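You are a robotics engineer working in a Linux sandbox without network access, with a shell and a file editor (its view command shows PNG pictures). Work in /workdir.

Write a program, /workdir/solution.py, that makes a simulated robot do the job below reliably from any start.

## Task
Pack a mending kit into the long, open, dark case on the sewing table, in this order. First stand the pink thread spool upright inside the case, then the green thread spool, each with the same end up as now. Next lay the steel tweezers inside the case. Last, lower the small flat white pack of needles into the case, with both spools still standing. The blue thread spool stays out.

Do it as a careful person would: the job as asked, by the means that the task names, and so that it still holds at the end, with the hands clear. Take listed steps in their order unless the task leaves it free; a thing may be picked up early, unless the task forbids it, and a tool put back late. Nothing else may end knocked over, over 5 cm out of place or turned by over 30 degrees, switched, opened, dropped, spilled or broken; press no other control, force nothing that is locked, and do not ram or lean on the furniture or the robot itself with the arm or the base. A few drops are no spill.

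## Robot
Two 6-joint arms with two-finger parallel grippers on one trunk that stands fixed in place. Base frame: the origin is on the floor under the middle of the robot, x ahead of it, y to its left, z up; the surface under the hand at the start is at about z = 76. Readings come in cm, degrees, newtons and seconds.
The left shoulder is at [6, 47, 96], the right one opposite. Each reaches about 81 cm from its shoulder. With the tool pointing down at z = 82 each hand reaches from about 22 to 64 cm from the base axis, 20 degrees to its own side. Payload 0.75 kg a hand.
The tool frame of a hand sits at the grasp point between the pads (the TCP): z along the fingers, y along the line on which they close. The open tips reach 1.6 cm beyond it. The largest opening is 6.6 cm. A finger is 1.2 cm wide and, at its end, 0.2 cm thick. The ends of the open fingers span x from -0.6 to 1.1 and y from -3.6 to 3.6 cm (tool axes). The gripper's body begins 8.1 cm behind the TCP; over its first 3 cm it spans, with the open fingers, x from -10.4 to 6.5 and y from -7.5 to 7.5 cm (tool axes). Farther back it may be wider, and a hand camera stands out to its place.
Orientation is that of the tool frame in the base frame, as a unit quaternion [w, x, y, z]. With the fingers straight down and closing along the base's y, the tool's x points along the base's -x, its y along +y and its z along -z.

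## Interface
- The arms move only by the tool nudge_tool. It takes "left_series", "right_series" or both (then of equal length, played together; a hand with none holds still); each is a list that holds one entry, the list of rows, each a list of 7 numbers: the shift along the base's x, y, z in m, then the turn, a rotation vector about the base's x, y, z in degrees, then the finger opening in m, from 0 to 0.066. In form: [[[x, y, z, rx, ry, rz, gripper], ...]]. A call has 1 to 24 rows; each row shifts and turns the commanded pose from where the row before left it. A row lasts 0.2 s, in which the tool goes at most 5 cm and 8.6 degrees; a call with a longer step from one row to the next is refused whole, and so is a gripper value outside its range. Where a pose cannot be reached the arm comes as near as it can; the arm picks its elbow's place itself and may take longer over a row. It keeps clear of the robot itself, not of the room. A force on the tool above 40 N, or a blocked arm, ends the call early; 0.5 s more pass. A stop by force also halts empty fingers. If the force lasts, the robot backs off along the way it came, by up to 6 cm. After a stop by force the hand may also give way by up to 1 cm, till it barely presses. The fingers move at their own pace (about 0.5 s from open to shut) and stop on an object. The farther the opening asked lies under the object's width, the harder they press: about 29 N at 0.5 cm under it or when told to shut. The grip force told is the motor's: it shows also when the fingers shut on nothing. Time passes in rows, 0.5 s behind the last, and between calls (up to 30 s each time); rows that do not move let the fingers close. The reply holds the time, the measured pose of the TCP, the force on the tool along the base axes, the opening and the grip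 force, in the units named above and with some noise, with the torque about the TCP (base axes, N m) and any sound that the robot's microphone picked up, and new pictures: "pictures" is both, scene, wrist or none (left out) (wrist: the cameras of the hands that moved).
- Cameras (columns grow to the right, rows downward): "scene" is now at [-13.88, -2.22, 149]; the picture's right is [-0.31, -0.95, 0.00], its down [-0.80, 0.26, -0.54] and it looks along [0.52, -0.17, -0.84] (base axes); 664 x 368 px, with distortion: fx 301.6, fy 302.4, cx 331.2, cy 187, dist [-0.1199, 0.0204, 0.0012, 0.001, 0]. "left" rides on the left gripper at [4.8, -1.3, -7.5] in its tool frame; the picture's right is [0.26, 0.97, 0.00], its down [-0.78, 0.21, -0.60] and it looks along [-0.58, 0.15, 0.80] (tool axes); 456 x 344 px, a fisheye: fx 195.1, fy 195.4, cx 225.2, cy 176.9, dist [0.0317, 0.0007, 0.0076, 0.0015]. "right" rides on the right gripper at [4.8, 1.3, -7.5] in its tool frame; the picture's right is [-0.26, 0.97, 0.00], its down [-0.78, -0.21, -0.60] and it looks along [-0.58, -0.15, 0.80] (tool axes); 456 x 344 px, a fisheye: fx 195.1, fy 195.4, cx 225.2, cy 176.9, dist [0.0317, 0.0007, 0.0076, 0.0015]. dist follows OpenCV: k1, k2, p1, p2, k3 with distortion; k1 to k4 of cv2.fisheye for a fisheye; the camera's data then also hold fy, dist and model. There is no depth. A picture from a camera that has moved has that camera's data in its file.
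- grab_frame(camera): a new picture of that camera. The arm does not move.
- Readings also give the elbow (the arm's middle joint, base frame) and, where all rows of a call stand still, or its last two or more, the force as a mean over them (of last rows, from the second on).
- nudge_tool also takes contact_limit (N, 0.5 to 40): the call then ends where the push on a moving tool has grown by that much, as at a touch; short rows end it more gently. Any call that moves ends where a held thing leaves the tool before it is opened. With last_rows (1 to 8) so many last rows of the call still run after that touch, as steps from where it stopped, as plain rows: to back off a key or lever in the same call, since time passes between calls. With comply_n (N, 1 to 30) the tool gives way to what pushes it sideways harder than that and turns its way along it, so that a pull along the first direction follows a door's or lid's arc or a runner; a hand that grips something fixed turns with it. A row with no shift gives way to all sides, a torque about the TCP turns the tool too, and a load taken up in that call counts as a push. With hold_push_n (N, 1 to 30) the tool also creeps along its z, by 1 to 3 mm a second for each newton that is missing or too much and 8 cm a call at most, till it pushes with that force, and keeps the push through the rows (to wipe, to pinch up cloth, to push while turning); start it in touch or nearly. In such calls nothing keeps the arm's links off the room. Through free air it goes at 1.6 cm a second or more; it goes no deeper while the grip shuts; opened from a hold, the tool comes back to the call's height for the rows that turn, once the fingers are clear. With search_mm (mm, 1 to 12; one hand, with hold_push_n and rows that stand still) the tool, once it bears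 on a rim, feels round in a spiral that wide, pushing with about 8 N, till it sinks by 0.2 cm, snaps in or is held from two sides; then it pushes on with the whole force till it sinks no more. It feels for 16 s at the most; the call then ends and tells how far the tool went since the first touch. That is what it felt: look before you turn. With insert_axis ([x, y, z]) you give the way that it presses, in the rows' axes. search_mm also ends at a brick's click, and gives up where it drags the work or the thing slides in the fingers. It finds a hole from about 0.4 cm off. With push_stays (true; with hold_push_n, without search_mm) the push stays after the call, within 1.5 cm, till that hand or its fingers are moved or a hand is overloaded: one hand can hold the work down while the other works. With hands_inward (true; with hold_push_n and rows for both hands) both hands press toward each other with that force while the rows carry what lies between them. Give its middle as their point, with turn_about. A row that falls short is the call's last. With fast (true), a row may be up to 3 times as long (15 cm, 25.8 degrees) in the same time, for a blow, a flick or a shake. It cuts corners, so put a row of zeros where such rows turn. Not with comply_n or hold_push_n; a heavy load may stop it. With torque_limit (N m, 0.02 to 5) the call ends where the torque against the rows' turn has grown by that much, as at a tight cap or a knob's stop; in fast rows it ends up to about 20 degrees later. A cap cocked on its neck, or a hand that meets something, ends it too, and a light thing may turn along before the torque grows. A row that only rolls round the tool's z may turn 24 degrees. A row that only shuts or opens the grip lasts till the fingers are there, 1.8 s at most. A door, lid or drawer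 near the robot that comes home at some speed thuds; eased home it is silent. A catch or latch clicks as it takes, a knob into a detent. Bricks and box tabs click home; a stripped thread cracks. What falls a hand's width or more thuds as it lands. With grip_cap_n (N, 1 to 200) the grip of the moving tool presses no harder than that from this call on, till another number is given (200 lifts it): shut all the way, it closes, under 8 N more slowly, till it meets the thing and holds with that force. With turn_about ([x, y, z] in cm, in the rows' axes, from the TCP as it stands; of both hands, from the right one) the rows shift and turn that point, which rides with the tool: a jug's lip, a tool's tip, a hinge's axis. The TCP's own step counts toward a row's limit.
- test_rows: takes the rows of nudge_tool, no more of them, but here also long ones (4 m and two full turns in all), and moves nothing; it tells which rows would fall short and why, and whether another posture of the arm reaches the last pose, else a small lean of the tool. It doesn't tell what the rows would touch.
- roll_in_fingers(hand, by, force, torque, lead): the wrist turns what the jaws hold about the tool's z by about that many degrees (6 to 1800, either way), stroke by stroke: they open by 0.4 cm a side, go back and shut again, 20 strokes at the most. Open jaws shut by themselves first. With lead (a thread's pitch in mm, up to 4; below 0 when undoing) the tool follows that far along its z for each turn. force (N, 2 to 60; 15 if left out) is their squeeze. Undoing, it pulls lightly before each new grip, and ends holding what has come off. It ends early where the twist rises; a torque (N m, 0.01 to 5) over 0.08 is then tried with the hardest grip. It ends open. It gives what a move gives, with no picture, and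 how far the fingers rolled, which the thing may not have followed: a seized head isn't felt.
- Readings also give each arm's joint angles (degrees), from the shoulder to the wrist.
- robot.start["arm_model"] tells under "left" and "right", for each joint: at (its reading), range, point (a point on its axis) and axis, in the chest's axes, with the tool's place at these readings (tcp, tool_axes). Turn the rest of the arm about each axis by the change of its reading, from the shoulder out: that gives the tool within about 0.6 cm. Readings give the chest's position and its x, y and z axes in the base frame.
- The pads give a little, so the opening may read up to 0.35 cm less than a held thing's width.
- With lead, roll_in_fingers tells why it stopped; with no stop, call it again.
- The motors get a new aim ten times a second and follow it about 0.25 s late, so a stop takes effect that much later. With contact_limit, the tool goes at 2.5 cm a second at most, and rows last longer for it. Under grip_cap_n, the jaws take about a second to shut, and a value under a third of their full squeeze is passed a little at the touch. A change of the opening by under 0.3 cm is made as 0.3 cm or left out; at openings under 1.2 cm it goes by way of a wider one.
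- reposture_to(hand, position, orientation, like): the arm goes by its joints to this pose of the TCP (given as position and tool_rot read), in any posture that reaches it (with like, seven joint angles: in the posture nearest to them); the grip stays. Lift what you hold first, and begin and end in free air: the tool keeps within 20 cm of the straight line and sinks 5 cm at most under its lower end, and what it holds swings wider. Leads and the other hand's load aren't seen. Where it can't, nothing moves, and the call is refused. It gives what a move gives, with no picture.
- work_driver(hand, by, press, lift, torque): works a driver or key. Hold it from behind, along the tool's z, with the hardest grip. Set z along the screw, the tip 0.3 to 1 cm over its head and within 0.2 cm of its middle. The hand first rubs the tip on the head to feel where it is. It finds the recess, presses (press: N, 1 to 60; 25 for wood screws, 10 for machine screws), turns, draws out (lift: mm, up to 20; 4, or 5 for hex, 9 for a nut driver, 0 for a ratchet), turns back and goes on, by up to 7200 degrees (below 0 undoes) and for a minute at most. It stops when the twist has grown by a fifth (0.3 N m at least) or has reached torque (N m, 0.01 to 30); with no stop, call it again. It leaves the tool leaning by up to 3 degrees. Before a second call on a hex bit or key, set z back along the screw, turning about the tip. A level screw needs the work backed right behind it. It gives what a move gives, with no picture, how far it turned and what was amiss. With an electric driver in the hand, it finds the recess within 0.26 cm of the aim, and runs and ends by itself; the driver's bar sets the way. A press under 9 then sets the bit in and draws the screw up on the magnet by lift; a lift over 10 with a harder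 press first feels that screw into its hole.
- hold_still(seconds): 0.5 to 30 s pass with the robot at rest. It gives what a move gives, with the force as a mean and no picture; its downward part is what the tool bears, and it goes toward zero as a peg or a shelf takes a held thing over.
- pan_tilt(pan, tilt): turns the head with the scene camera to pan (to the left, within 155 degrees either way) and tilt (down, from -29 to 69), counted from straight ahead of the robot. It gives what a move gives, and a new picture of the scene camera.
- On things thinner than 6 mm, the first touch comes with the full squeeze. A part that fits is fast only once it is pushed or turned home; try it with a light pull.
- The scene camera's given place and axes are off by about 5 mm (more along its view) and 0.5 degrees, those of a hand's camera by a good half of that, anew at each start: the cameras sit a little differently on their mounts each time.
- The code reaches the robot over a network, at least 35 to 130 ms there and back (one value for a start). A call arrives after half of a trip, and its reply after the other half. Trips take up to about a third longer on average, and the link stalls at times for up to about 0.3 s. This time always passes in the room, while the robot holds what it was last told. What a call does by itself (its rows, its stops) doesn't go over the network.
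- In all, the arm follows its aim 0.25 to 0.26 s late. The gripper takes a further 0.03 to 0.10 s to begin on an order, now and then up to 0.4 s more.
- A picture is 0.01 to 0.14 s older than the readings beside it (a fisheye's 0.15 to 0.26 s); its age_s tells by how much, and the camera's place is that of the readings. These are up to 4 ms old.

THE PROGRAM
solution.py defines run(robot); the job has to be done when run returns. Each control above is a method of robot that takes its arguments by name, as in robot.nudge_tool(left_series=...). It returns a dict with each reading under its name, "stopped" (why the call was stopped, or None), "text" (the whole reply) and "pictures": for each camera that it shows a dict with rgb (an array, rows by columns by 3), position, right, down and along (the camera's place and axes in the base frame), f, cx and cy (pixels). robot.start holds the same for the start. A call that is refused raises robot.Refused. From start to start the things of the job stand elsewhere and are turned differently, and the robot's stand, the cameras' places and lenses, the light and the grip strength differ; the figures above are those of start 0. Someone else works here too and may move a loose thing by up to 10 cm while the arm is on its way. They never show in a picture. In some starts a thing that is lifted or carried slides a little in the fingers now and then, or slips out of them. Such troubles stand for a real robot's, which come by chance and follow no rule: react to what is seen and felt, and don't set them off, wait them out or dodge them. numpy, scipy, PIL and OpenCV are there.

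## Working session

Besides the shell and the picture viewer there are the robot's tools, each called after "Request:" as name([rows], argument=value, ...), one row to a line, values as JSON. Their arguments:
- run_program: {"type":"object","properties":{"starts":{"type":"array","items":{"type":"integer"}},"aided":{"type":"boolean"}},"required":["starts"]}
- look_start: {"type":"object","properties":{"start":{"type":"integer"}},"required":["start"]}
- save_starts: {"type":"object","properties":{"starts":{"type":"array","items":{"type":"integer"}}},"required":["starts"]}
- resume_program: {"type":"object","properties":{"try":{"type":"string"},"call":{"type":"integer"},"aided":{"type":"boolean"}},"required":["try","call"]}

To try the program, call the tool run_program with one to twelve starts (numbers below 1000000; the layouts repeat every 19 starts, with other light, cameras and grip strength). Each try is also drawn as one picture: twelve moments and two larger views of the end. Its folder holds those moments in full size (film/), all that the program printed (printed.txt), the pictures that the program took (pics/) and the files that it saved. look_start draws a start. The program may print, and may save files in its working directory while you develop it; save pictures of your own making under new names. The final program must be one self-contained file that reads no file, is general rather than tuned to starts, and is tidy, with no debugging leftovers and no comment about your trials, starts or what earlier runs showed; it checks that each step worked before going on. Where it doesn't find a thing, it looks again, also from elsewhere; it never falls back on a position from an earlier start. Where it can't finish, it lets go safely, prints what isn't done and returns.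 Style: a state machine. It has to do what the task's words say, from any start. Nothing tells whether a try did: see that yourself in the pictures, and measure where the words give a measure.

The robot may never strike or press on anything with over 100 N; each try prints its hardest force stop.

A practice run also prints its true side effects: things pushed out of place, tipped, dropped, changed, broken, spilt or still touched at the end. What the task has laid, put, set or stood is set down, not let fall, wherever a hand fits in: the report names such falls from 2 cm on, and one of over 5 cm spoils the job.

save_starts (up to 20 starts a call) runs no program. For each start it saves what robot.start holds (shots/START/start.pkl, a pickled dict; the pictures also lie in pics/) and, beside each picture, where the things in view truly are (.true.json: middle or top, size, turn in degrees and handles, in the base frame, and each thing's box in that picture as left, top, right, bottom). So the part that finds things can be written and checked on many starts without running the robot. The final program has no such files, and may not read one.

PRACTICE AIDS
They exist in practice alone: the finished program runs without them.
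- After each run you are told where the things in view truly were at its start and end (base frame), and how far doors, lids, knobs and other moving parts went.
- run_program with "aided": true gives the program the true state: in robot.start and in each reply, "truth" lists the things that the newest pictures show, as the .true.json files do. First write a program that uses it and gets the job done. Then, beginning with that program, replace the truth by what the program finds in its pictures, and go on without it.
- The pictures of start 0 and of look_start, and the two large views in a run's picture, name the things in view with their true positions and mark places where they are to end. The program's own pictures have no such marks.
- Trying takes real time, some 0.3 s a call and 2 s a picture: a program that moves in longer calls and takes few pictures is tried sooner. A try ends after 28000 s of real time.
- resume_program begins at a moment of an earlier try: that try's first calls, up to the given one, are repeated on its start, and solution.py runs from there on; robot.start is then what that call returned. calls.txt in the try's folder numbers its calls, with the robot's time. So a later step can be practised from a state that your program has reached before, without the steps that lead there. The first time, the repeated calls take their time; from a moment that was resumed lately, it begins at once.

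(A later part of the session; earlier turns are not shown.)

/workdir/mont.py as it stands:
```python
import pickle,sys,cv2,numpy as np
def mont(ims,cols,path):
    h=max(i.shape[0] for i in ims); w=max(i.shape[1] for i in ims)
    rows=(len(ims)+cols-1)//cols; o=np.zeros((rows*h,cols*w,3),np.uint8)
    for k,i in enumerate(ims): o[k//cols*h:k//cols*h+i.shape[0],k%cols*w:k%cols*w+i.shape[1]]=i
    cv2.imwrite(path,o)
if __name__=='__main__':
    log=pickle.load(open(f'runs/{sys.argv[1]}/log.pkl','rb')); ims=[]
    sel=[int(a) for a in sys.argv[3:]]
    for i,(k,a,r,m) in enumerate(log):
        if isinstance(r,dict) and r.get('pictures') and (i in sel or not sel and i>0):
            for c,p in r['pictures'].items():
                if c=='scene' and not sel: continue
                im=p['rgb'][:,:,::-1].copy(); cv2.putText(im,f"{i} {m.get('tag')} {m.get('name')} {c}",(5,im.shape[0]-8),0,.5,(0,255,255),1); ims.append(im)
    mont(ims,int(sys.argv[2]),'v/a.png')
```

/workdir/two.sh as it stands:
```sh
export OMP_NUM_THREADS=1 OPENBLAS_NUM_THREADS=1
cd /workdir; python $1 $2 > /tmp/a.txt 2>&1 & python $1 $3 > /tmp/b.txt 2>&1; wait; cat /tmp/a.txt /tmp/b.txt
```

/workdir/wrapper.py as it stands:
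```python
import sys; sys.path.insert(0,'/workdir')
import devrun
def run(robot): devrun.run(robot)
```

View /workdir/runs/020_start120/film.png

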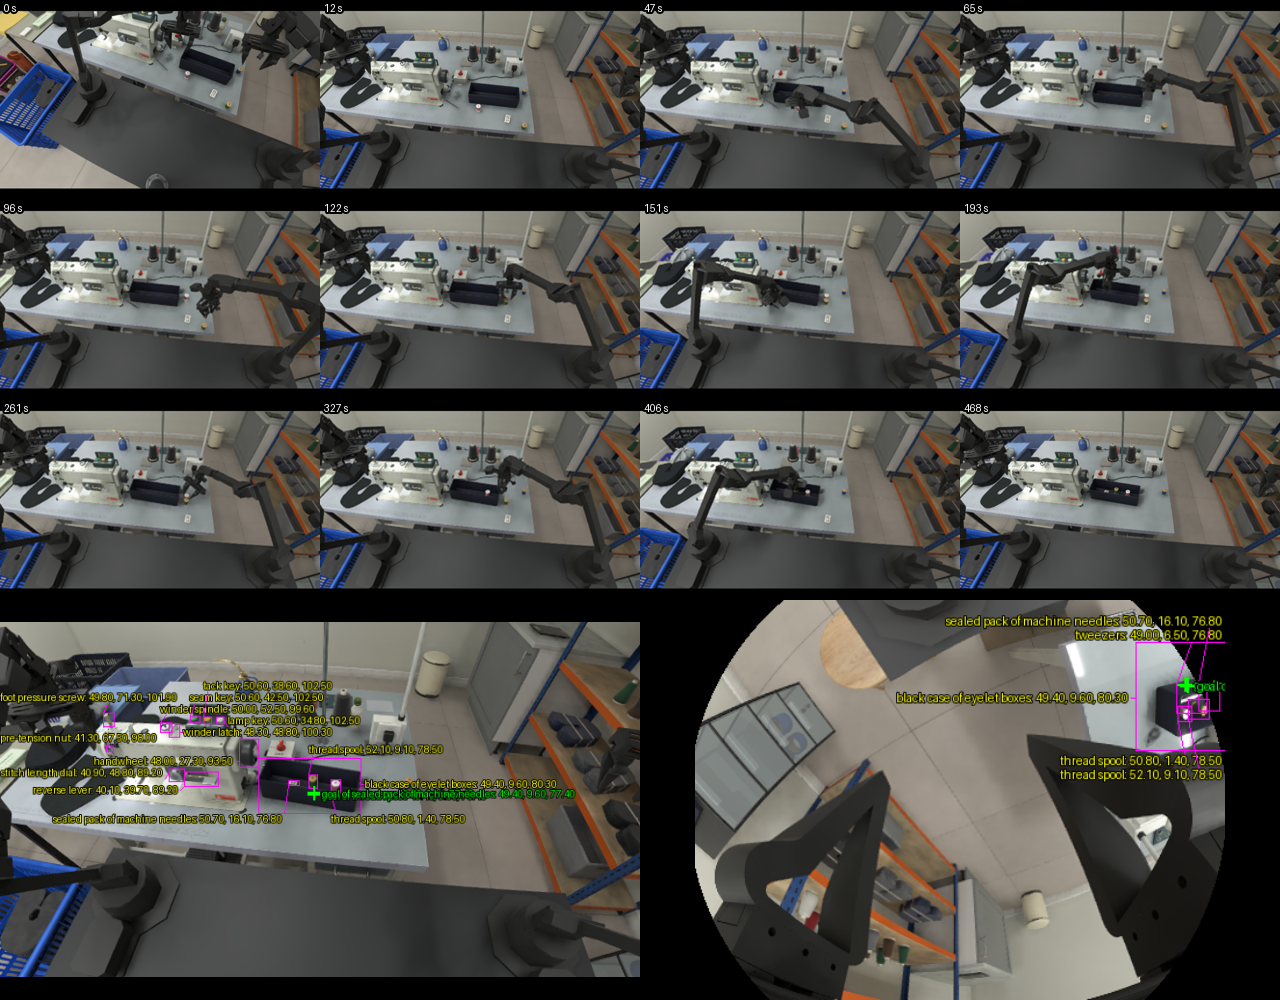

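```bash
cd /workdir && cat > pm.py <<'E'
import sys,glob,cv2
from mont import mont
run,cols=sys.argv[1],int(sys.argv[2]); ims=[]
for n in sys.argv[3:]:
    for f in sorted(glob.glob(f'runs/{run}/pics/{int(n):03d}_*.png')):
        im=cv2.imread(f); cv2.putText(im,f.split('/')[-1],(5,im.shape[0]-8),0,.5,(0,255,255),1); ims.append(im)
mont(ims,cols,'v/a.png')
E
python pm.py 020_start120 3 16 26 31 41 45 48 57 61 70; cat src/p3*.py | sed -n 1,330p
```

```text
# ------------------------------------------------------------------------------------------ seeing

# A tint is a set of weights on the logarithms of red, green and blue. Across the edge of a thing it
# falls by 1 or more, whatever the exposure and the colour cast.
LIGHT, WARM, GREEN, BLUE = np.array([[1 / 3, 1 / 3, 1 / 3], [1, -0.5, -0.5], [-0.5, 1, -0.5], [-0.5, -0.5, 1]])
WHITE, WOOD = LIGHT / 0.25 + WARM / 0.3, (WARM - BLUE) / 0.6

# An outline is a list of strokes. Each has a point on an edge, the edge's direction, a point to either side,
# a tint, and the normals of two faces: the edge shows where just one of them is turned to the camera.
POINT, ALONG, INNER, OUTER, TINT, FACE_A, FACE_B = range(7)


def strokes(points, along, outward, tint, depths, faces=(UP, -UP)):
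    points, outward = np.asarray(points, float), unit(np.asarray(outward, float))
    return np.stack(np.broadcast_arrays(points, along, points - depths[0] * outward, points + depths[1] * outward,
                                        tint, *faces), -2)


def paired(half, signs):
    """The strokes, each followed by its mirror image."""
    mirrored = half * signs
    mirrored[:, TINT] = half[:, TINT]
    return np.stack([half, mirrored], 1).reshape(-1, 7, 3)


def arc(centre, radius, angles, tint, depths):
    outward = turn(2, angles) @ [1, 0, 0]
    return strokes(centre + radius * outward, np.cross(UP, outward), outward, tint, depths)


def spool_outline(top, thread):
    """The top flange and the sides of the thread, for a camera toward the spool's x."""
    heights = np.array([0.8, 1.5, 2.2, 2.9])
    past_top = np.c_[heights - 4.3, 0 * heights, 0 * heights + 1.4]
    flange = paired(arc(4.3 * UP, 1.4, np.arange(0, 180, 22.5), top, (0.4, 0.45)), [-1, -1, 1])
    flange[:, FACE_A], flange[:, FACE_B] = (-0.3, 0, 1), 0
    sides = strokes(grid([0], [1.25], heights), UP, [0, 1, 0], thread, (0.5, 0.55), (UP, past_top))
    return np.vstack([flange, paired(sides, [1, -1, 1])])


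def tweezers_outline():
    x, tint = np.linspace(-5.4, 4.6, 11), WARM / 0.05
    half = np.interp(x, (1.8, 3.5, 6), (0.45, 0.33, 0.03))
    sides = strokes(np.c_[x, half, 0 * x + 0.55], np.c_[0 * x + 1, np.gradient(half, x), 0 * x], [0, 1, 0], tint,
                    (np.minimum(half, 0.19)[:, None], 0.28))
    butt = strokes(grid([-6], (0.05, 0.15, 0.25), [0.45]), [0, 1, 0], [-1, 0, 0], tint, (0.35, 0.4))
    tip = strokes(grid((5.6, 5.8), [0], [0.6]), [0, 1, 0], [1, 0, 0], tint, (0.8, 0.5))
    return paired(np.vstack([sides, butt, tip]), [1, -1, 1])


def pack_outline():
    length, width, height = SIZE['pack']
    return paired(np.vstack([
        strokes(grid(np.linspace(-2.3, 2.3, 6), [width / 2], [height]), [1, 0, 0], [0, 1, 0], WHITE, (0.22, 0.45)),
        strokes(grid([length / 2], np.linspace(-1.1, 1.1, 4), [height]), [0, 1, 0], [1, 0, 0], WHITE, (0.22, 0.45))]),
        [-1, -1, 1])


def case_outline():
    (length, width, height), tint, depths = SIZE['case'], -LIGHT / 0.7, (1., 1.)
    x, y, _ = np.eye(3)
    parts = []
    for level, face in ((height, UP), (0, -UP)):
        parts += [strokes(grid(np.linspace(-14, 14, 17), [width / 2], [level]), x, y, tint, depths, (face, y)),
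                  strokes(grid([length / 2], np.linspace(-3.9, 3.9, 7), [level]), y, x, tint, depths, (face, x))]
    return paired(np.vstack(parts), [-1, -1, 1])


KNOB = np.array([16.5, -5.3, 82.4])


def machine_outline():
    """The red knob, the three keys, and the red label on the pillar."""
    around, depths, label = np.arange(0, 360, 45), (0.6, 0.6), WARM / 0.4
    keys = [arc(np.array([2.6, y, 102.7]), 1.15, around, tint, depths)
            for y, tint in ((7.5, LIGHT / 0.5), (11.4, WOOD), (15.2, GREEN / 0.2))]
    return np.vstack(keys + [
        arc(KNOB, 1.6, np.linspace(50, 310, 10), WARM / 0.5, depths),
        strokes(grid([-5.4], (7.2, 9.2, 11.2), [79.3]), [0, 1, 0], UP, label, depths),
        strokes(grid([-5.4], (7.2, 9.2, 11.2), [77.0]), [0, 1, 0], -UP, label, depths),
        strokes(grid([-5.4], [6.2], (77.7, 78.6)), UP, [0, -1, 0], label, depths)])


def finger_outline(opening):
    """Three edges of each finger, in the tool frame."""
    parts = []
    for start, end, shares, outward in (
            ((0.86, 0.03, 1.6), (-0.105, 0.03, 1.6), np.linspace(0.25, 0.75, 3), (0, -1, 1)),
            ((-0.105, 0.03, 1.6), (-1.59, 0.03, -5.5), np.linspace(0.05, 0.6, 7), (-1, -1, 0)),
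            ((0.86, 0.21, 1.6), (1.81, 2.13, -3), np.linspace(0.05, 0.7, 7), (1, 1, 1))):
        along = np.subtract(end, start)
        points = start + shares[:, None] * along + [0, opening / 2, 0]
        parts.append(strokes(points, unit(along), outward, -LIGHT / 0.8, (0.2, 0.2)))
    return paired(np.vstack(parts), [1, -1, 1])


OUTLINES = {'machine': machine_outline(), 'case': case_outline(), 'tweezers': tweezers_outline(),
            'pack': pack_outline(), 'pink': spool_outline(WHITE, (WARM - GREEN) / 0.45),
            'green': spool_outline(WOOD, GREEN / 0.25), 'blue': spool_outline(WOOD, BLUE / 0.3)}
# The steps of a search along a thing, across it and in yaw.
STRIDES = {'machine': (0.6, 0.6, 3), 'case': (1.3, 1.3, 6), 'tweezers': (1.2, 0.35, 4), 'pack': (0.45, 0.45, 12),
           **dict.fromkeys(SPOOLS, (0.4, 0.4, 180))}


def frame_of(position, axes):
    """Homogeneous matrices."""
    frames = np.zeros(np.broadcast_shapes(np.shape(position)[:-1], np.shape(axes)[:-2]) + (4, 4))
    frames[..., :3, :3], frames[..., :3, 3], frames[..., 3, 3] = axes, position, 1
    return frames


def camera_frame(picture):
    axes = Rotation.from_matrix(np.column_stack([picture[key] for key in ('right', 'down', 'along')]))
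    return frame_of(np.array(picture['position'], float), axes.as_matrix())


def error_frame(errors):
    """The frames of small errors: three shifts, then a rotation vector."""
    return frame_of(errors[..., :3], Rotation.from_rotvec(errors[..., 3:], degrees=True).as_matrix())


def placed(frames, points):
    """The points (K, 3) of each frame (N, 4, 4), as (3, N, K)."""
    rows = np.swapaxes(frames[:, :3], 0, 1).reshape(-1, 4).astype(np.float32)
    return (rows @ np.c_[points, np.ones(len(points))].T.astype(np.float32)).reshape(3, len(frames), -1)


def discount(name, share):
    """What a match counts if only this share of the outline is in view. Many a streak looks like half the tweezers."""
    demand = 0.85 if name == 'tweezers' else 0.4
    return share / (demand + (1 - demand) * share)


def climb(score, starts, steps, rng, rounds=5):
    """Improve the best of the starts by shrinking random steps. Returns the best of all, and its score."""
    pool, scores = starts, score(starts)
    for spread in np.geomspace(1, 0.2, rounds):
        best = np.argsort(-scores)[:24]
        children = np.repeat(pool[best], 12, 0)
        children += spread * rng.normal(size=(len(children), len(steps))) @ steps
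        pool, scores = np.vstack([pool[best], children]), np.r_[scores[best], score(children)]
    return pool[np.argmax(scores)], scores.max()


class View:
    """One picture. Things are given to it as frames in the camera's axes."""

    def __init__(self, picture, arm=None):
        self.lens, self.hand = picture, arm and arm.hand
        self.mount = arm.mount if arm else camera_frame(picture)
        self.whole = np.log(cv2.GaussianBlur(picture['rgb'].astype(np.float32), (0, 0), 0.8) + 12)
        self.range = 160
        if arm:
            self.joints, self.opening, self.range = arm.joints, arm.opening, 55
            rows, columns = np.indices(self.whole.shape[:2])
            self.whole[(np.hypot(columns - picture['cx'], rows - picture['cy']) > 218) | (rows > 312)] = np.nan
        self.clear = self.whole

    def cover(self, tool, hulls):
        """Leave out what lies behind these convex sets of points on the tool."""
        mask = np.zeros(self.whole.shape[:2], np.uint8)
        for points in hulls:
            pixels = self.project(placed(tool[None], points))[0]
            cv2.fillConvexPoly(mask, cv2.convexHull(pixels.round().astype(np.int32)), 1)
        self.clear = np.where(cv2.dilate(mask, np.ones((7, 7), np.uint8))[..., None], np.float32('nan'), self.whole)

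    def project(self, points):
        x, y, z = points
        k = [float(value) for value in self.lens['dist']]
        if self.lens['model'] == 'fisheye':
            radius = np.sqrt(x * x + y * y) + 1e-6
            angle = np.minimum(np.arctan2(radius, z), 1.6)
            square = angle * angle
            scale = angle * (1 + square * (k[0] + square * (k[1] + square * (k[2] + square * k[3])))) / radius
            x, y = x * scale, y * scale
        else:
            z = np.maximum(z, 0.5 * np.sqrt(x * x + y * y) + 1e-6)
            a, b = x / z, y / z
            square = a * a + b * b
            scale = 1 + square * (k[0] + square * (k[1] + square * k[4])) + 2 * k[2] * b + 2 * k[3] * a
            x, y = a * scale + k[3] * square, b * scale + k[2] * square
        return np.stack([x * self.lens['f'] + self.lens['cx'], y * self.lens['fy'] + self.lens['cy']], -1)

    def colours(self, pixels, on_tool=False):
        return cv2.remap(self.whole if on_tool else self.clear, pixels.astype(np.float32, copy=False), None,
                         cv2.INTER_LINEAR, borderValue=(np.nan,) * 3)

    def showing(self, outline, frames):
        """Which strokes are edges for this camera."""
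        eyes = -np.einsum('nji,nj->ni', frames[:, :3, :3], frames[:, :3, 3]).astype(np.float32)
        a, b = (eyes @ outline[:, face].T.astype(np.float32) > np.sum(outline[:, face] * outline[:, POINT], 1)
                for face in (FACE_A, FACE_B))
        return a != b

    def steps(self, outline, frames, on_tool=False):
        """The step in colour across each stroke, in each frame; nan where it is out of the picture."""
        blur = max(1, np.linalg.norm(frames[:, :3, 3], axis=1).mean() / self.lens['f'] / 0.17)
        outside = outline[:, POINT] + blur * (outline[:, OUTER] - outline[:, POINT])
        inner, outer = (self.colours(self.project(placed(frames, points)), on_tool)
                        for points in (outline[:, INNER], outside))
        return inner - outer

    def edges(self, outline, frame, reach, on_tool=False):
        """For the strokes that have an edge within reach pixels: their points, its pixel and its normal."""
        pixels, ahead, outer = (self.project(placed(frame[None], points))[0] for points in (
            outline[:, POINT], outline[:, POINT] + 0.05 * outline[:, ALONG], outline[:, OUTER]))
        normals = unit(ahead - pixels)[:, ::-1] * [1, -1]
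        normals *= np.sign(np.sum(normals * (outer - pixels), 1, keepdims=True))
        offsets = np.arange(-reach - 2, reach + 2.1, 0.5)
        colours = np.exp(self.colours(pixels[:, None] + offsets[:, None] * normals[:, None], on_tool))
        level = np.fmax.reduce(colours, 1, keepdims=True) + np.fmin.reduce(colours, 1, keepdims=True)
        profiles = apply(2 * colours / level, outline[:, TINT])
        falls, offsets = np.nan_to_num(profiles[:, :-6] - profiles[:, 6:], nan=-9), offsets[3:-3]
        before, peak, after = falls[:, :-2], falls[:, 1:-1], falls[:, 2:]
        merit = np.minimum(peak, 1.2) * np.exp(-0.5 * (offsets[1:-1] / reach) ** 2)
        merit *= (peak >= before) & (peak > after) & (peak > 0.3) & (np.minimum(before, after) > -9)
        found = np.flatnonzero(merit.max(1) > 0)
        best = merit[found].argmax(1)
        before, peak, after = (values[found, best] for values in (before, peak, after))
        shifts = offsets[best + 1] + 0.25 * (before - after) / (before - 2 * peak + after)
        return outline[found, POINT], pixels[found] + shifts[:, None] * normals[found], normals[found]


# The unknowns, with how far each may be off at first. An arm has an offset on each joint, a slack that changes
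# as it travels, and an error in its camera's mount. A thing has x, y and yaw, or in the fingers the x and z of its
# foot and the tilt of the grip.
SLACK = np.array([0.15, 0.15, 0.15, 0.4, 0.4, 0.4])
SPREADS = {'scene': (0.5, 0.5, 0.8, 0.6, 0.6, 0.6), **dict.fromkeys(OUTLINES, (5, 5, 20)),
           **{(hand, part): spread for hand in HANDS for part, spread in (
               ('joints', (0.8, 0.8, 0.8, 2.5, 2.2, 3.5)), ('slack', SLACK), ('mount', (0.25,) * 3 + (0.3,) * 3))}}
SLOTS = {key: slice(end - len(spread), end)
         for (key, spread), end in zip(SPREADS.items(), np.cumsum([len(spread) for spread in SPREADS.values()]))}
REFUTED, CONFIRMED, DISCOVERED = 0.4, 0.5, 0.6
FEW_EDGES = 19


class World:
    """Where things, tools and cameras truly are: one Kalman filter, fed with the edges in the pictures."""

    def __init__(self, rng):
        self.rng = rng
        self.cov = np.diag(np.concatenate(list(SPREADS.values())) ** 2)
        self.mean = np.zeros(len(self.cov))
        self.known = set()
        self.missed = set()     # what the last picture should have shown, and did not
        self.glimpse = None     # from where the tweezers were seen, if they were seen from there only
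        self.held = self.holder = None
        self.heading = 0        # 180 if the held thing points against the hold's yaw
        self.travelled = dict.fromkeys(HANDS, 0.)
        self.finger_edges = dict.fromkeys(HANDS, FEW_EDGES)

    # What is known

    def pose(self, name):
        return self.mean[SLOTS[name]].copy()

    def inside(self, poses):
        """Whether each place is within the case."""
        if 'case' not in self.known:
            return np.zeros(np.shape(poses)[:-1], bool)
        return np.all(np.abs(to_frame(self.pose('case'), poses)[..., :2]) < INSIDE, axis=-1)

    def in_case(self, name):
        return name in self.known and name not in ('case', self.held) and self.inside(self.pose(name))

    def spot(self, name):
        x, y, yaw = self.pose(name)
        return np.array([x, y, FLOOR if self.in_case(name) else TABLE, yaw])

    def foot(self, name):
        return np.insert(self.pose(name)[:2], 1, 0) if name == self.held else None

    def held_tilt(self):
        return self.pose(self.held)[2]

    def carried(self):
        """Where the held thing is now: x, y and z of its foot, and its yaw."""
        tool = self.tools(self.holder.hand, self.holder.joints, self.mean[None])[0]
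        frame = tool @ self.frames(self.held, self.pose(self.held)[None])[0]
        return np.r_[frame[:3, 3], np.degrees(np.arctan2(-frame[0, 1], frame[1, 1]))]

    def load(self):
        return load_points(self.held, self.held_tilt(), self.foot(self.held)) if self.held else None

    def loose(self, without=()):
        return [name for name in SMALL if name in self.known and name not in (self.held, *without)]

    def solids(self, without=(), open_case=False):
        found = fixed_solids(self.pose('machine'), 0.3)
        found += [thing_solid(name, self.pose(name), self.spot(name)[2], 0.12) for name in self.loose(without)]
        if 'case' in self.known and 'case' not in without:
            case = self.pose('case')
            found += case_walls(case) if open_case else [thing_solid('case', case, TABLE, 0.1)]
        return found

    def screens(self, name):
        """The solids that can hide a thing."""
        if name in ('machine', 'fingers', self.held):
            return []
        found = fixed_solids(self.pose('machine'))
        found += [thing_solid(other, self.pose(other), self.spot(other)[2])
                  for other in self.loose([name]) if other in SPOOLS]
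        if self.held:
            *place, base = self.carried()[[0, 1, 3, 2]]
            found.append(thing_solid(self.held, place, base, 0.15))
        return found + (case_walls(self.pose('case'), WALL) if name != 'case' and 'case' in self.known else [])

    def offsets(self, hand):
        """By how much the joints truly lie beyond their readings."""
        return self.mean[SLOTS[hand, 'joints']]

    def joints_for(self, hand, position, axes, like):
        """The true joint angles that give the tool this pose."""
        frame = frame_of(position, axes) @ np.linalg.inv(error_frame(self.mean[SLOTS[hand, 'slack']]))
        return inverse(hand, frame[:3, 3], frame[:3, :3], like)

    def unsure(self, arm):
        """Whether it is still little known how the tool is truly turned."""
        tools = self.tools(arm.hand, arm.joints, self.rng.multivariate_normal(self.mean, self.cov, 200))
        return tools[:, :3, :3].std(0).max() > np.radians(1.3)

    # Frames, for many states at once

    def tools(self, hand, joints, states):
        frames = frame_of(*forward(hand, joints + states[:, SLOTS[hand, 'joints']]))
        return frames @ error_frame(states[:, SLOTS[hand, 'slack']])

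    def cameras(self, view, states, on_tool=False):
        mounts = view.mount @ error_frame(states[:, SLOTS[(view.hand, 'mount') if view.hand else 'scene']])
```

View /workdir/v/a.png

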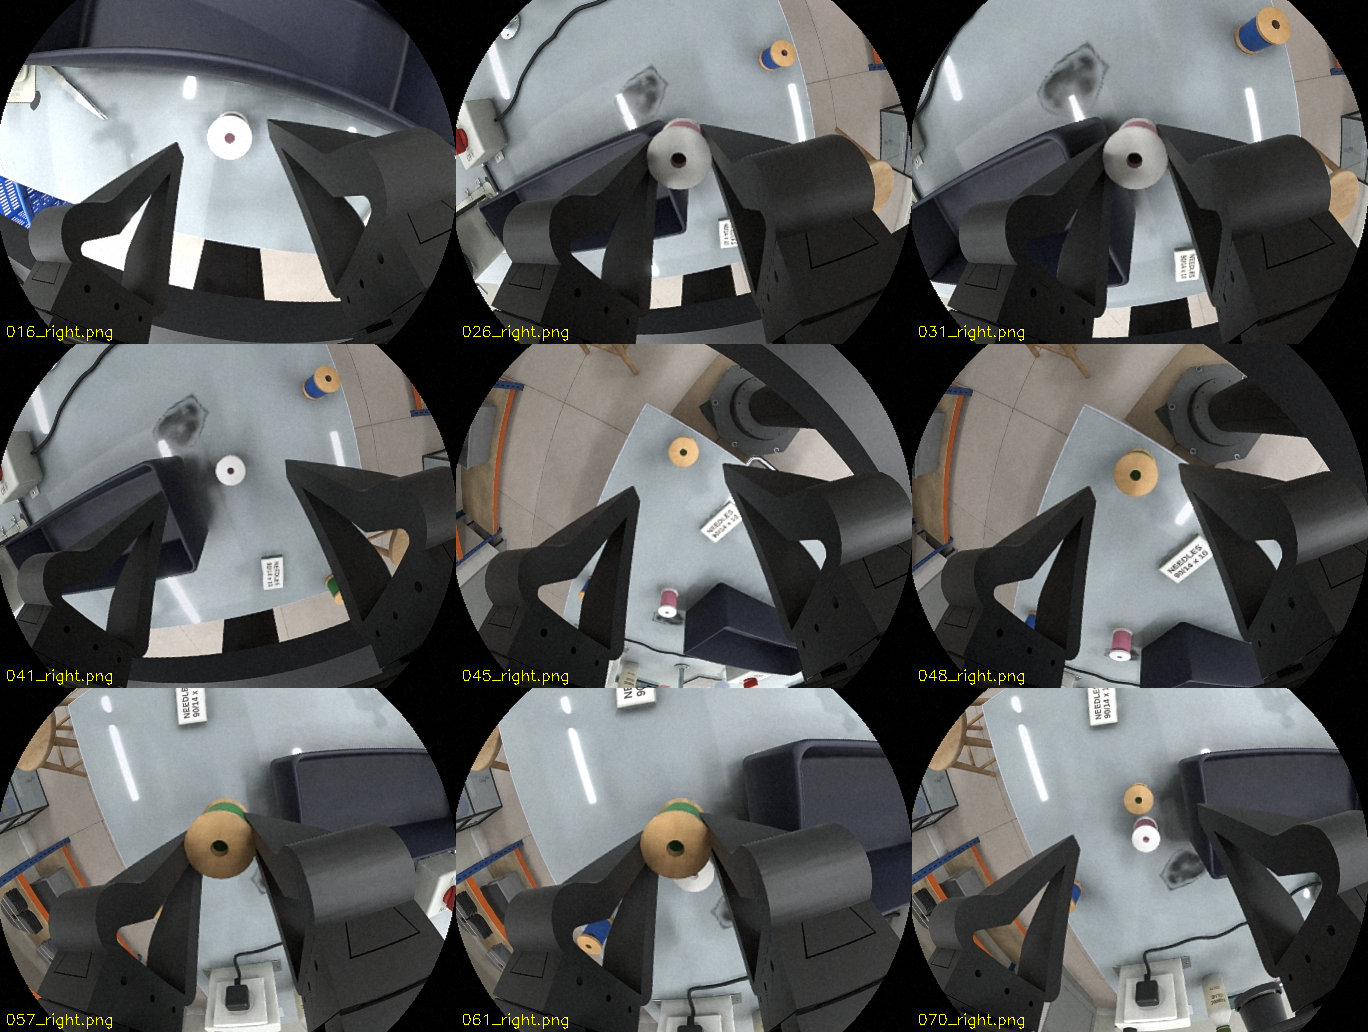

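```bash
cd /workdir && cat src/p3*.py | sed -n '330,$p'; cat hook.py replay.py rall.sh
```

```text
        mounts = view.mount @ error_frame(states[:, SLOTS[(view.hand, 'mount') if view.hand else 'scene']])
        return mounts if on_tool or not view.hand else self.tools(view.hand, view.joints, states) @ mounts

    def frames(self, name, poses):
        """The frames of a thing at these poses: in the base frame, or if it is held in the tool frame."""
        if name == self.held:
            axes = np.swapaxes(tool_axes(0, poses[:, 2]), 1, 2) @ turn(2, self.heading)
            return frame_of(np.insert(poses[:, :2], 1, 0, axis=1), axes)
        heights = {'machine': 0., 'case': TABLE}.get(name, TABLE + WALL * self.inside(poses))
        return frame_of(np.c_[poses[:, :2], heights + 0 * poses[:, 0]], turn(2, poses[:, 2] * (name not in SPOOLS)))

    def relative(self, view, name, states, poses=None):
        """The frames of a thing, or of the fingers, in the camera's axes."""
        to_camera = np.linalg.inv(self.cameras(view, states, name in ('fingers', self.held)))
        if name == 'fingers':
            return to_camera
        return to_camera @ self.frames(name, states[:, SLOTS[name]] if poses is None else poses)

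    @staticmethod
    def facing(name, frames):
        """Frames that turn a spool's outline toward the camera."""
        if name not in SPOOLS:
            return np.eye(4)[None]
        x, y, _ = -np.einsum('nji,nj->in', frames[:, :3, :3], frames[:, :3, 3])
        return frame_of(np.zeros(3), turn(2, np.degrees(np.arctan2(y, x))))

    # Matching outlines

    def match(self, view, name, states, poses=None, screens=()):
        """For each state or pose: how well each stroke matches, from -1 to 1 or nan if it is hidden;
        which strokes are edges; and the tints that they are matched by."""
        outline = finger_outline(view.opening) if name == 'fingers' else OUTLINES[name]
        frames = self.relative(view, name, states, poses)
        if name in SPOOLS:
            frames = frames @ self.facing(name, frames)
        showing = view.showing(outline, frames)
        steps = np.moveaxis(view.steps(outline, frames, name in ('fingers', self.held)), -1, 0)
        hidden = ~showing
        if len(screens):
            camera = self.cameras(view, states[:1])[0]
            hidden |= blocked(camera[:3, 3], placed(camera @ frames, outline[:, POINT]), screens)
        steps = np.where(hidden, np.float32('nan'), np.ascontiguousarray(steps))
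        tints = outline[:, TINT].T[:, None].astype(np.float32)
        if name == 'tweezers':
            # Steel may look lighter or darker than what it lies on, but it does so on both of its sides.
            # Where it glares, it loses its warm tint.
            lighter = steps.mean(0)
            glare = (lighter > 0.1) & (np.sum(tints * steps, 0) < 0)
            tints = tints * ~glare + np.sign(lighter[:, ::2] + lighter[:, 1::2]).repeat(2, 1) / 0.9
        return np.clip(np.sum(tints * steps, 0), -1, 1), showing, tints

    def score(self, view, name, states, poses=None, screens=()):
        """How well a thing matches, up to 1. What is mostly hidden cannot match well."""
        contrasts, showing, _ = self.match(view, name, states, poses, screens)
        seen = ~np.isnan(contrasts)
        if name in SMALL:
            contrasts = np.fmin(contrasts[:, ::2], contrasts[:, 1::2]).repeat(2, 1)
        share = seen.sum(1) / np.maximum(showing.sum(1), 1)
        return np.where(seen, contrasts, 0).sum(1) / np.maximum(seen.sum(1), 1) * discount(name, share)

    def eye(self, view, state):
        return self.cameras(view, state[None])[0, :3, 3]

    def in_range(self, view, state, poses, slant=2.2):
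        """Whether each place on the table is near enough, and not seen at too flat an angle."""
        x, y, height = self.eye(view, state) - TABLE * UP
        return np.hypot(np.linalg.norm(poses[..., :2] - [x, y], axis=-1), height) < min(view.range, slant * height)

    def share_in_view(self, view, name, state):
        if name in SMALL and not self.in_range(view, state, self.pose(name), 5 if name in SPOOLS else 2.5):
            return 0.
        contrasts, showing, _ = self.match(view, name, state[None], None, self.screens(name))
        return np.sum(~np.isnan(contrasts)) / max(showing.sum(), 1)

    def align(self, view, state, key, names):
        """The state with one camera's errors changed so that these things match best."""
        slot = SLOTS[key]
        root = np.linalg.cholesky(self.cov[slot, slot]).T

        def score(draws):
            states = np.tile(state, (len(draws), 1))
            states[:, slot] += draws @ root
            return sum((2 if name == 'case' else 1) * self.score(view, name, states) for name in names) \
                - 0.01 * np.sum(draws ** 2, 1)

        aligned = state.copy()
        aligned[slot] += climb(score, self.rng.normal(0, 1.2, (4000, 6)), 0.3 * np.eye(6), self.rng, 7)[0] @ root
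        return aligned

    def candidates(self, view, name, state, centre, radius):
        """A grid of poses on the table, within the radius and the camera's range."""
        along, across, turning = STRIDES[name]
        offsets = grid(np.arange(-radius, radius, along), np.arange(-radius, radius, across), [0])
        offsets = offsets[np.linalg.norm(offsets, axis=1) < radius]
        x0, x1, y0, y1 = FREE_TOP
        for yaw in np.arange(0, 180, turning):
            points = from_frame((*centre[:2], yaw), offsets)
            x, y, _ = to_frame(self.pose('machine'), points).T
            poses = points[self.in_range(view, state, points) & (x > x0) & (x < x1) & (y > y0) & (y < y1)] + yaw * UP
            yield from np.array_split(poses, len(poses) // 20000 + 1) if len(poses) else ()

    def knob_candidates(self, view, state):
        """Poses of the machine that put its knob on something red."""
        points = grid(np.arange(20, 120, 0.6), np.arange(-110, 110, 0.6), KNOB[2:])
        pixels = view.project(placed(np.linalg.inv(self.cameras(view, state[None])), points))
        redness = np.concatenate([view.colours(part)[0] for part in np.array_split(pixels, 4, 1)]) @ (WARM + BLUE / 3)
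        points = points[np.argsort(-np.nan_to_num(redness))[:500]]
        for yaw in np.arange(0, 360, STRIDES['machine'][2]):
            yield (points - turn(2, yaw) @ KNOB) * [1, 1, 0] + yaw * UP

    def free(self, name, poses):
        """Whether the thing could be at these poses, for the machine and the other things."""
        others = fixed_solids(self.pose('machine'))
        if name != 'case':
            others += [thing_solid(other, self.pose(other), TABLE) for other in self.loose([name, 'tweezers'])]
            others += case_walls(self.pose('case'), WALL) if 'case' in self.known else []
        spine = grid(np.linspace(-0.4, 0.4, 13) * (SIZE[name][0] - SIZE[name][1]) * (name != 'case'), [0], [0.3])
        return clearance(np.moveaxis(placed(self.frames(name, poses), spine), 0, -1), others) > 0.2

    def search(self, view, name, state, batches, expected=False, thorough=True):
        """The pose that matches best, from the best of the batches, and its score.

        If the thing is expected here, a pose that would be a surprise has to match better.
        """
        def score(poses):
            scores = self.score(view, name, state[None], poses, screens)
            if name == 'machine':
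                return scores
            if expected:
                return scores - 0.2 * np.minimum(self.surprise(view, name, state, poses), 1) ** 2
            return scores - ~self.free(name, poses)

        screens, starts = self.screens(name), []
        for poses in batches:
            ranking = np.argsort(-self.score(view, name, state[None], poses))
            starts.append(poses[ranking[:600 if name in SPOOLS else 40]])
        if not starts:
            return None, 0.
        starts = np.vstack(starts)
        steps = np.diag([0.25, 0.25, 3.]) * (1.5 if name == 'case' else 1)
        pose, best = climb(score, starts, steps, self.rng)
        if name != 'tweezers' or not thorough:
            return pose, best
        # Their sides match nearly as well when they are shifted along, or turned end for end.
        shifted = from_frame(pose, grid(np.arange(-3, 3.1, 0.2), [0], pose[2] + np.array([0, 180])))
        return climb(score, shifted, steps / 3, self.rng)

    def locate(self, view, name, state, wanted):
        """Where a thing is in the picture, or None: first where it should be, then round about."""
        expected = self.pose(name)
        if name == self.held:
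            self.loosen(name, (0.2, 0.2, 3))
            draws = expected + self.rng.normal(size=(1500, 3)) * [0.5, 0.5, 8]
            pose, score = self.search(view, name, state, [draws], True)
            return pose if score > REFUTED else None
        if name not in self.known:
            pose, score = self.search(view, name, state, self.knob_candidates(view, state) if name == 'machine' else
                                      self.candidates(view, name, state, self.pose('machine'), 62))
            return pose if score > DISCOVERED else None
        share = self.share_in_view(view, name, state)
        if share < (0.1 if name == 'case' else 0.25):
            return None
        draws = expected + self.rng.normal(size=(400, 3)) * [0.4, 0.4, 2]
        near, near_score = self.search(view, name, state, [draws], True, share > 0.9)
        quality = near_score / discount(name, share)
        far, far_score = near, 0
        may_have_moved = name != 'machine' and (wanted or name == 'case' or name in SPOOLS and share > 0.7)
        if may_have_moved and quality < 0.85 and share > 0.45:
            far, far_score = self.search(view, name, state, self.candidates(view, name, state, expected, 12))
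        if far_score > max(DISCOVERED, quality + 0.12 + 0.8 * (1 - share) * (name == 'tweezers')):
            return far
        if quality > CONFIRMED and (near_score > 0.3 or name == 'case'):
            return near
        if quality < REFUTED:
            self.missed.add(name)
        return None

    # Updates

    def reset(self, name, pose, spread):
        slot = SLOTS[name]
        self.cov[slot], self.cov[:, slot] = 0, 0
        self.cov[slot, slot], self.mean[slot] = np.diag(np.square(spread)), pose
        self.known.add(name)

    def loosen(self, key, spread):
        self.cov[SLOTS[key], SLOTS[key]] += np.diag(np.square(spread))

    def age(self, arm):
        """Forget an arm's slack by as much as the arm has travelled."""
        slot, keep = SLOTS[arm.hand, 'slack'], np.exp((self.travelled[arm.hand] - arm.travelled - 0.5) / 30)
        self.travelled[arm.hand] = arm.travelled
        self.mean[slot] *= keep
        self.cov[slot] *= keep
        self.cov[:, slot] *= keep
        self.loosen((arm.hand, 'slack'), SLACK * np.sqrt(1 - keep ** 2))

    def around(self, state):
        """The state, and a small step from it along each unknown."""
        return state + 0.05 * np.eye(len(state) + 1, len(state), -1)

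    def surprise(self, view, name, state, poses):
        """How far each pose lies from the expected one, for the camera. Over 1 means that the thing has moved."""
        def ends(frames):
            return placed(frames, points).transpose(1, 0, 2).reshape(len(frames), 6)

        length, _, height = SIZE[name]
        points = [[0, 0, 0], [0, 0, height]] if name in SPOOLS else [[-length / 2, 0, 0], [length / 2, 0, 0]]
        yaw = self.pose(name)[2]
        poses = np.c_[poses[:, :2], yaw + wrap(poses[:, 2] - yaw, 180)]
        expected = ends(self.relative(view, name, self.around(self.mean)))
        gaps = ends(self.relative(view, name, state[None], poses)) - expected[0]
        slopes = (expected[1:] - expected[0]) / 0.05
        noise = (0.5 if name in ('case', 'tweezers') else 0.3) + 0.002 * np.linalg.norm(expected[0])
        spread = np.linalg.cholesky(slopes.T @ self.cov @ slopes + noise ** 2 * np.eye(6))
        return np.linalg.norm(np.linalg.solve(spread, gaps.T), axis=0) / 3.5

    def measure(self, view, name, state, reach):
        """The edges of a thing within reach (cm, but no less than two pixels) of where the state puts them."""
        outline = finger_outline(view.opening) if name == 'fingers' else OUTLINES[name].copy()
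        frame = self.relative(view, name, state[None])[0]
        contrasts, _, tints = self.match(view, name, state[None], None, self.screens(name))
        outline[:, TINT] = tints[:, 0].T
        outline = outline[~np.isnan(contrasts[0])]
        outline[:, :TINT] = outline[:, :TINT] @ self.facing(name, frame[None])[0, :3, :3].T
        if not len(outline):
            return (np.zeros((0, 3)),) * 3
        scale = view.lens['f'] / np.linalg.norm(placed(frame[None], outline[:, POINT]), axis=0).mean()
        pixels = np.ceil(max(2, reach * scale * (3 if name == 'case' else 1)))
        return view.edges(outline, frame, pixels, name in ('fingers', self.held))

    def fit(self, view, names, state):
        """Update the filter with the edges of these things, starting from a state that nearly fits them."""
        for reach, tolerance in ((0.35, 6), (0.25, 3), (0.15, 2), (0.1, 1.5)):
            found = {name: self.measure(view, name, state, reach) for name in names}
            found = {name: edges for name, edges in found.items() if len(edges[0]) > 3}
            if not found:
                return
            for _ in range(3):
                rows = []
                for name, (points, pixels, normals) in found.items():
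                    seen = placed(self.relative(view, name, self.around(state)), points)
                    misses = np.sum((view.project(seen) - pixels) * normals, -1)
                    scale = view.lens['f'] / np.linalg.norm(seen[:, 0], axis=0)
                    blur = np.hypot(0.7, (0.15 if name == 'machine' else 0.04) * scale)
                    weights = 1 / np.hypot(blur, misses[0] / tolerance)
                    block = np.c_[(misses[1:] - misses[0]).T / 0.05, misses[0]] * weights[:, None]
                    # All edges of a thing may lie too far out or in by the same half pixel or so.
                    total = weights @ weights
                    rows.append(block - np.outer(weights, weights @ block) / total * (1 - (1 + 0.4 * total) ** -0.5))
                slopes, misses = np.vstack(rows)[:, :-1], np.vstack(rows)[:, -1]
                gain = np.linalg.solve(slopes @ self.cov @ slopes.T + np.eye(len(misses)), slopes @ self.cov).T
                state = self.mean + gain @ (slopes @ (state - self.mean) - misses)
        cov = self.cov - gain @ slopes @ self.cov
        self.mean, self.cov = state, (cov + cov.T) / 2

    def fit_mount(self, view):
        """Fit a hand camera's mount to the fingers, if that explains more of their edges than any fit before."""
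        def agreeing():
            frame = self.relative(view, 'fingers', self.mean[None])
            points, pixels, normals = view.edges(finger_outline(view.opening), frame[0], 2, True)
            return np.sum(np.abs(np.sum((view.project(placed(frame, points))[0] - pixels) * normals, 1)) < 1)

        mount, before = (view.hand, 'mount'), (self.mean, self.cov.copy())
        needed = max(agreeing() + 3, self.finger_edges[view.hand])
        if self.finger_edges[view.hand] > FEW_EDGES:
            self.loosen(mount, (0.2, 0.2, 0.2, 0, 0, 0))
        self.fit(view, ['fingers'], self.align(view, self.mean, mount, ['fingers']))
        if agreeing() > needed:
            self.finger_edges[view.hand] = agreeing()
        else:
            self.mean, self.cov = before

    def prepare(self, picture, arm):
        """The view of a picture. A hand camera's mount is fitted to the fingers, which are then left out."""
        view = View(picture, arm)
        if not arm:
            self.loosen('scene', (0.05, 0.05, 0.05, 0.1, 0.1, 0.1))
            return view
        self.age(arm)
        if self.holder is not arm and arm.opening > 2:
            self.fit_mount(view)
        levels = finger_points(arm.opening).reshape(-1, 2, 5, 3)
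        hulls = [levels[k:k + 2, side].reshape(-1, 3) for k in range(len(levels) - 1) for side in (0, 1)]
        view.cover(self.relative(view, 'fingers', self.mean[None])[0], hulls)
        return view

    def look(self, picture, arm=None, wanted=()):
        """Take in a picture, with a wider search for the wanted things. Returns the things that it shows."""
        view = self.prepare(picture, arm)
        state, seen, self.missed = self.mean.copy(), [], set()
        if arm:
            anchors = [name for name in ['case'] + self.loose() if name in self.known]
            if self.unsure(arm) and anchors:
                state = self.align(view, state, (arm.hand, 'joints'), anchors)
        for name in ('machine', 'case', 'green', 'blue', 'pink', 'pack', 'tweezers'):
            pose = self.locate(view, name, state, name in wanted) if self.to_be_seen(name, arm, wanted) else None
            if pose is not None:
                self.adopt(view, name, pose, state)
                seen.append(name)
        self.fit(view, seen, state)
        for name in set(seen) - {'machine'}:
            away = np.linalg.norm(self.relative(view, name, self.mean[None])[0, :3, 3])
            self.loosen(name, away * np.array([0.003, 0.003, 0.01]))
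        # A lamp's reflection can look like the tweezers, but it does not stay put when the camera moves.
        if 'tweezers' in seen and self.glimpse is not None:
            if np.linalg.norm(self.eye(view, self.mean)[:2] - self.glimpse) < 6:
                seen.remove('tweezers')
            else:
                self.glimpse = None
        return seen

    def to_be_seen(self, name, arm, wanted):
        """Whether to look for a thing in a picture of this arm's camera, or else of the head's."""
        if name == 'machine':
            return not arm
        if name == self.held:
            return arm is self.holder and name != 'tweezers'
        return 'machine' in self.known and (name in self.known or name in wanted)

    def adopt(self, view, name, pose, state):
        """Enter into the state where a thing was found. Only the tweezers' two ends can be told apart."""
        is_new = name not in self.known
        half_turns = 0 if is_new else 180 * round((pose[2] - self.pose(name)[2]) / 180)
        if name == 'tweezers':
            self.mean[SLOTS[name]][2] += half_turns
        else:
            pose[2] -= half_turns
        if is_new or name not in ('machine', self.held) and self.surprise(view, name, state, pose[None]) > 1:
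            if name == 'tweezers' and (is_new or np.linalg.norm((pose - self.pose(name))[:2]) > 2.5):
                self.glimpse = self.eye(view, state)[:2]
            self.moved(name, pose, state)
        state[SLOTS[name]] = pose

    def moved(self, name, pose, state):
        """A thing is at a new place. What is in the case goes with it."""
        for other in self.loose() if name == 'case' else ():
            if self.in_case(other):
                x, y, _ = from_frame(pose, to_frame(self.pose('case'), self.pose(other)))
                state[SLOTS[other]] = x, y, self.pose(other)[2] + pose[2] - self.pose('case')[2]
                self.reset(other, state[SLOTS[other]], (1, 1, 5))
        self.reset(name, pose, SPREADS[name])

    def take(self, name, arm):
        """The arm has gripped the thing."""
        self.age(arm)
        tool = self.tools(arm.hand, arm.joints, self.mean[None])[0]
        frame = np.linalg.inv(tool) @ self.frames(name, self.pose(name)[None])[0]
        tilt = np.degrees(np.arctan2(-frame[0, 2], -frame[2, 2]))
        self.held, self.holder, self.heading = name, arm, 180 * (frame[1, 1] < 0)
        self.reset(name, (frame[0, 3], frame[2, 3], tilt), (0.3, 0.3, 3))

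    def release(self):
        """The held thing is no longer in the fingers: it is to be looked for under them."""
        self.age(self.holder)
        self.reset(self.held, self.carried()[[X, Y, YAW]], (0.4, 0.4, 5))
        self.held = self.holder = None
        self.loosen('case', (0.15, 0.15, 0.5))
def hook(W,sc,ev):
    search,moved,share_in_view=W.search,W.moved,W.share_in_view; shares={}
    def sh(view,name,state):
        shares[name]=share_in_view(view,name,state); return shares[name]
    def se(view,name,*a,**k):
        pose,score=search(view,name,*a,**k)
        if name==W.held: sc[name]='100%% %.2f'%score
        elif name not in W.known: sc[name]='n%.2f'%score
        elif name in sc: sc[name]+='/%.2f'%score
        else: sc[name]='%.0f%% %.2f'%(100*shares.get(name,1),score)
        return pose,score
    def mo(name,pose,state):
        if name in W.known: ev.append(f'{name} MOVED {pose-W.pose(name)}')
        return moved(name,pose,state)
    W.search,W.moved,W.share_in_view=se,mo,sh
# python replay.py RUN.. : re-run the World on the logged pictures; writes runs/RUN/looks2.pkl (rep.py reads it with env L=2)
import sys,pickle,types,time,numpy as np,core as C
from hook import hook
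np.set_printoptions(precision=1,suppress=True,linewidth=170,sign=' ')
def replay(a):
    log=pickle.load(open(f'runs/{a}/log.pkl','rb')); notes,looks=pickle.load(open(f'runs/{a}/looks.pkl','rb'))
    rb=types.SimpleNamespace(start=log[0][2]); arms={h:C.Arm(rb,h) for h in C.HANDS}; first={h:C.Arm(rb,h) for h in C.HANDS}
    W=C.World(np.random.default_rng(0)); sc={}; ev=[]; out=[]; i=0
    hook(W,sc,ev)
    for L in looks:
        while i<L['i']:
            i+=1; k,args,r,m=log[i]; h=args.get('hand') or ([x for x in C.HANDS if x+'_series' in args]+[None])[0]
            if m['held'] and not W.held: W.take(m['held'],arms[h])
            if W.held and not m['held']: W.release()
            if h and isinstance(r,dict): arms[h].read(r)
        for n in list(W.known):
            if n not in L['known']: W.known.discard(n)
        sc.clear(); ev.clear(); arm=L['hand'] and (first if L['i']==0 else arms)[L['hand']]; t=time.process_time()
        seen=W.look(log[L['i']][2]['pictures'][L['hand'] or 'scene'],arm,L['wanted'])
        out.append(dict(L,seen=seen,sc=dict(sc),ev=list(ev)+['MISSED %s'%W.missed]*bool(W.missed&{'case',L['name']}),mean=W.mean.copy(),cov=W.cov.copy(),known=set(W.known),heading=W.heading,t=time.process_time()-t))
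    pickle.dump((notes,out),open(f'runs/{a}/looks2.pkl','wb'))
for a in sys.argv[1:]: replay(a)
cd /workdir; A=""; B=""; k=0; for p in "$@"; do for r in runs/$p*; do k=$((k+1)); if [ $((k%2)) = 0 ]; then A="$A ${r#runs/}"; else B="$B ${r#runs/}"; fi; done; done; bash two.sh replay.py "$A" "$B"
```

```bash
cd /workdir && cp wrapper.py solution.py && python pm.py 019_start105 3 16 25 28 36 39 48 && cp v/a.png v/b.png && python pm.py 020_start113 3 25 27 30 34 44 52 && python -c "
import cv2,numpy as np
cv2.imwrite('v/a.png',np.vstack([cv2.imread('v/b.png'),cv2.imread('v/a.png')]))"
```

```text
(no output)
```

View /workdir/v/a.png

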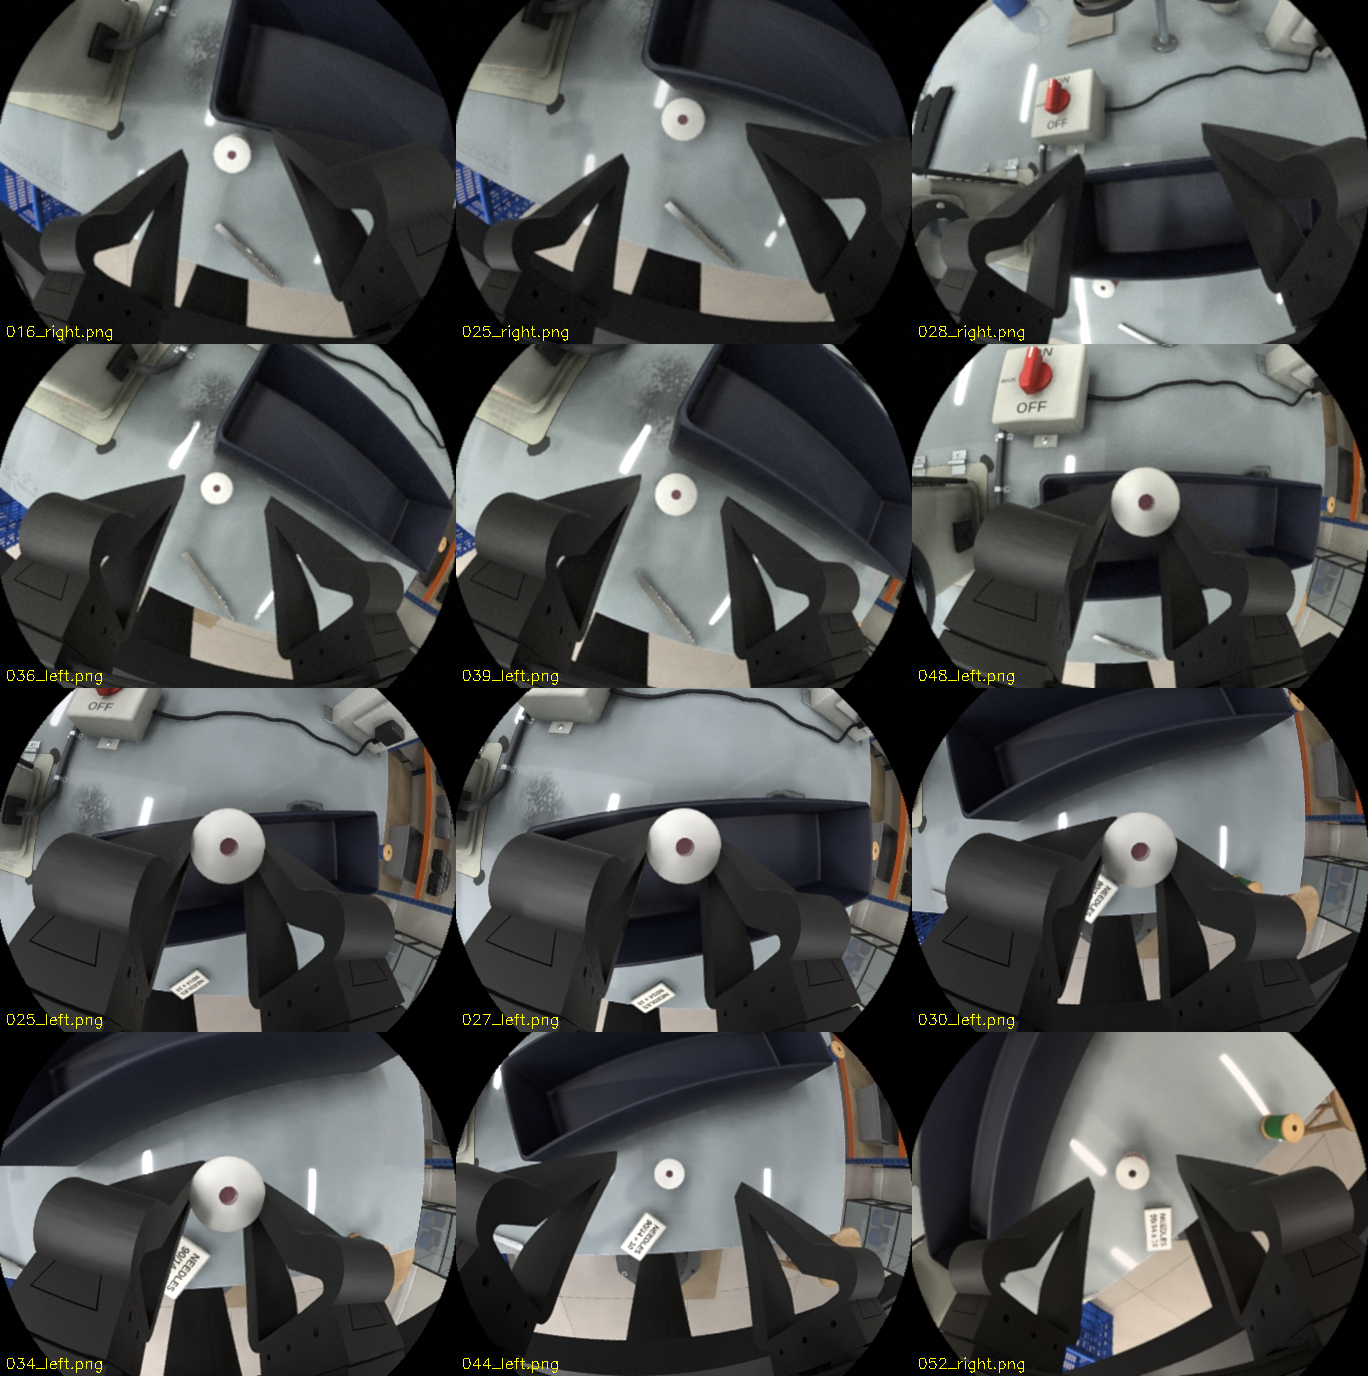

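Request:
resume_program(try="020_start120", call=0, aided=true)

```text
refused: call: 1 to 208 in that try
```

Request:
save_starts(starts=[105,113,120,116])

```text
shots/105: start.pkl, pics/000_scene.true.json, pics/000_right.true.json, pics/000_left.true.json
shots/113: start.pkl, pics/000_scene.true.json, pics/000_right.true.json, pics/000_left.true.json
shots/120: start.pkl, pics/000_scene.true.json, pics/000_right.true.json, pics/000_left.true.json
shots/116: start.pkl, pics/000_scene.true.json, pics/000_right.true.json, pics/000_left.true.json
```

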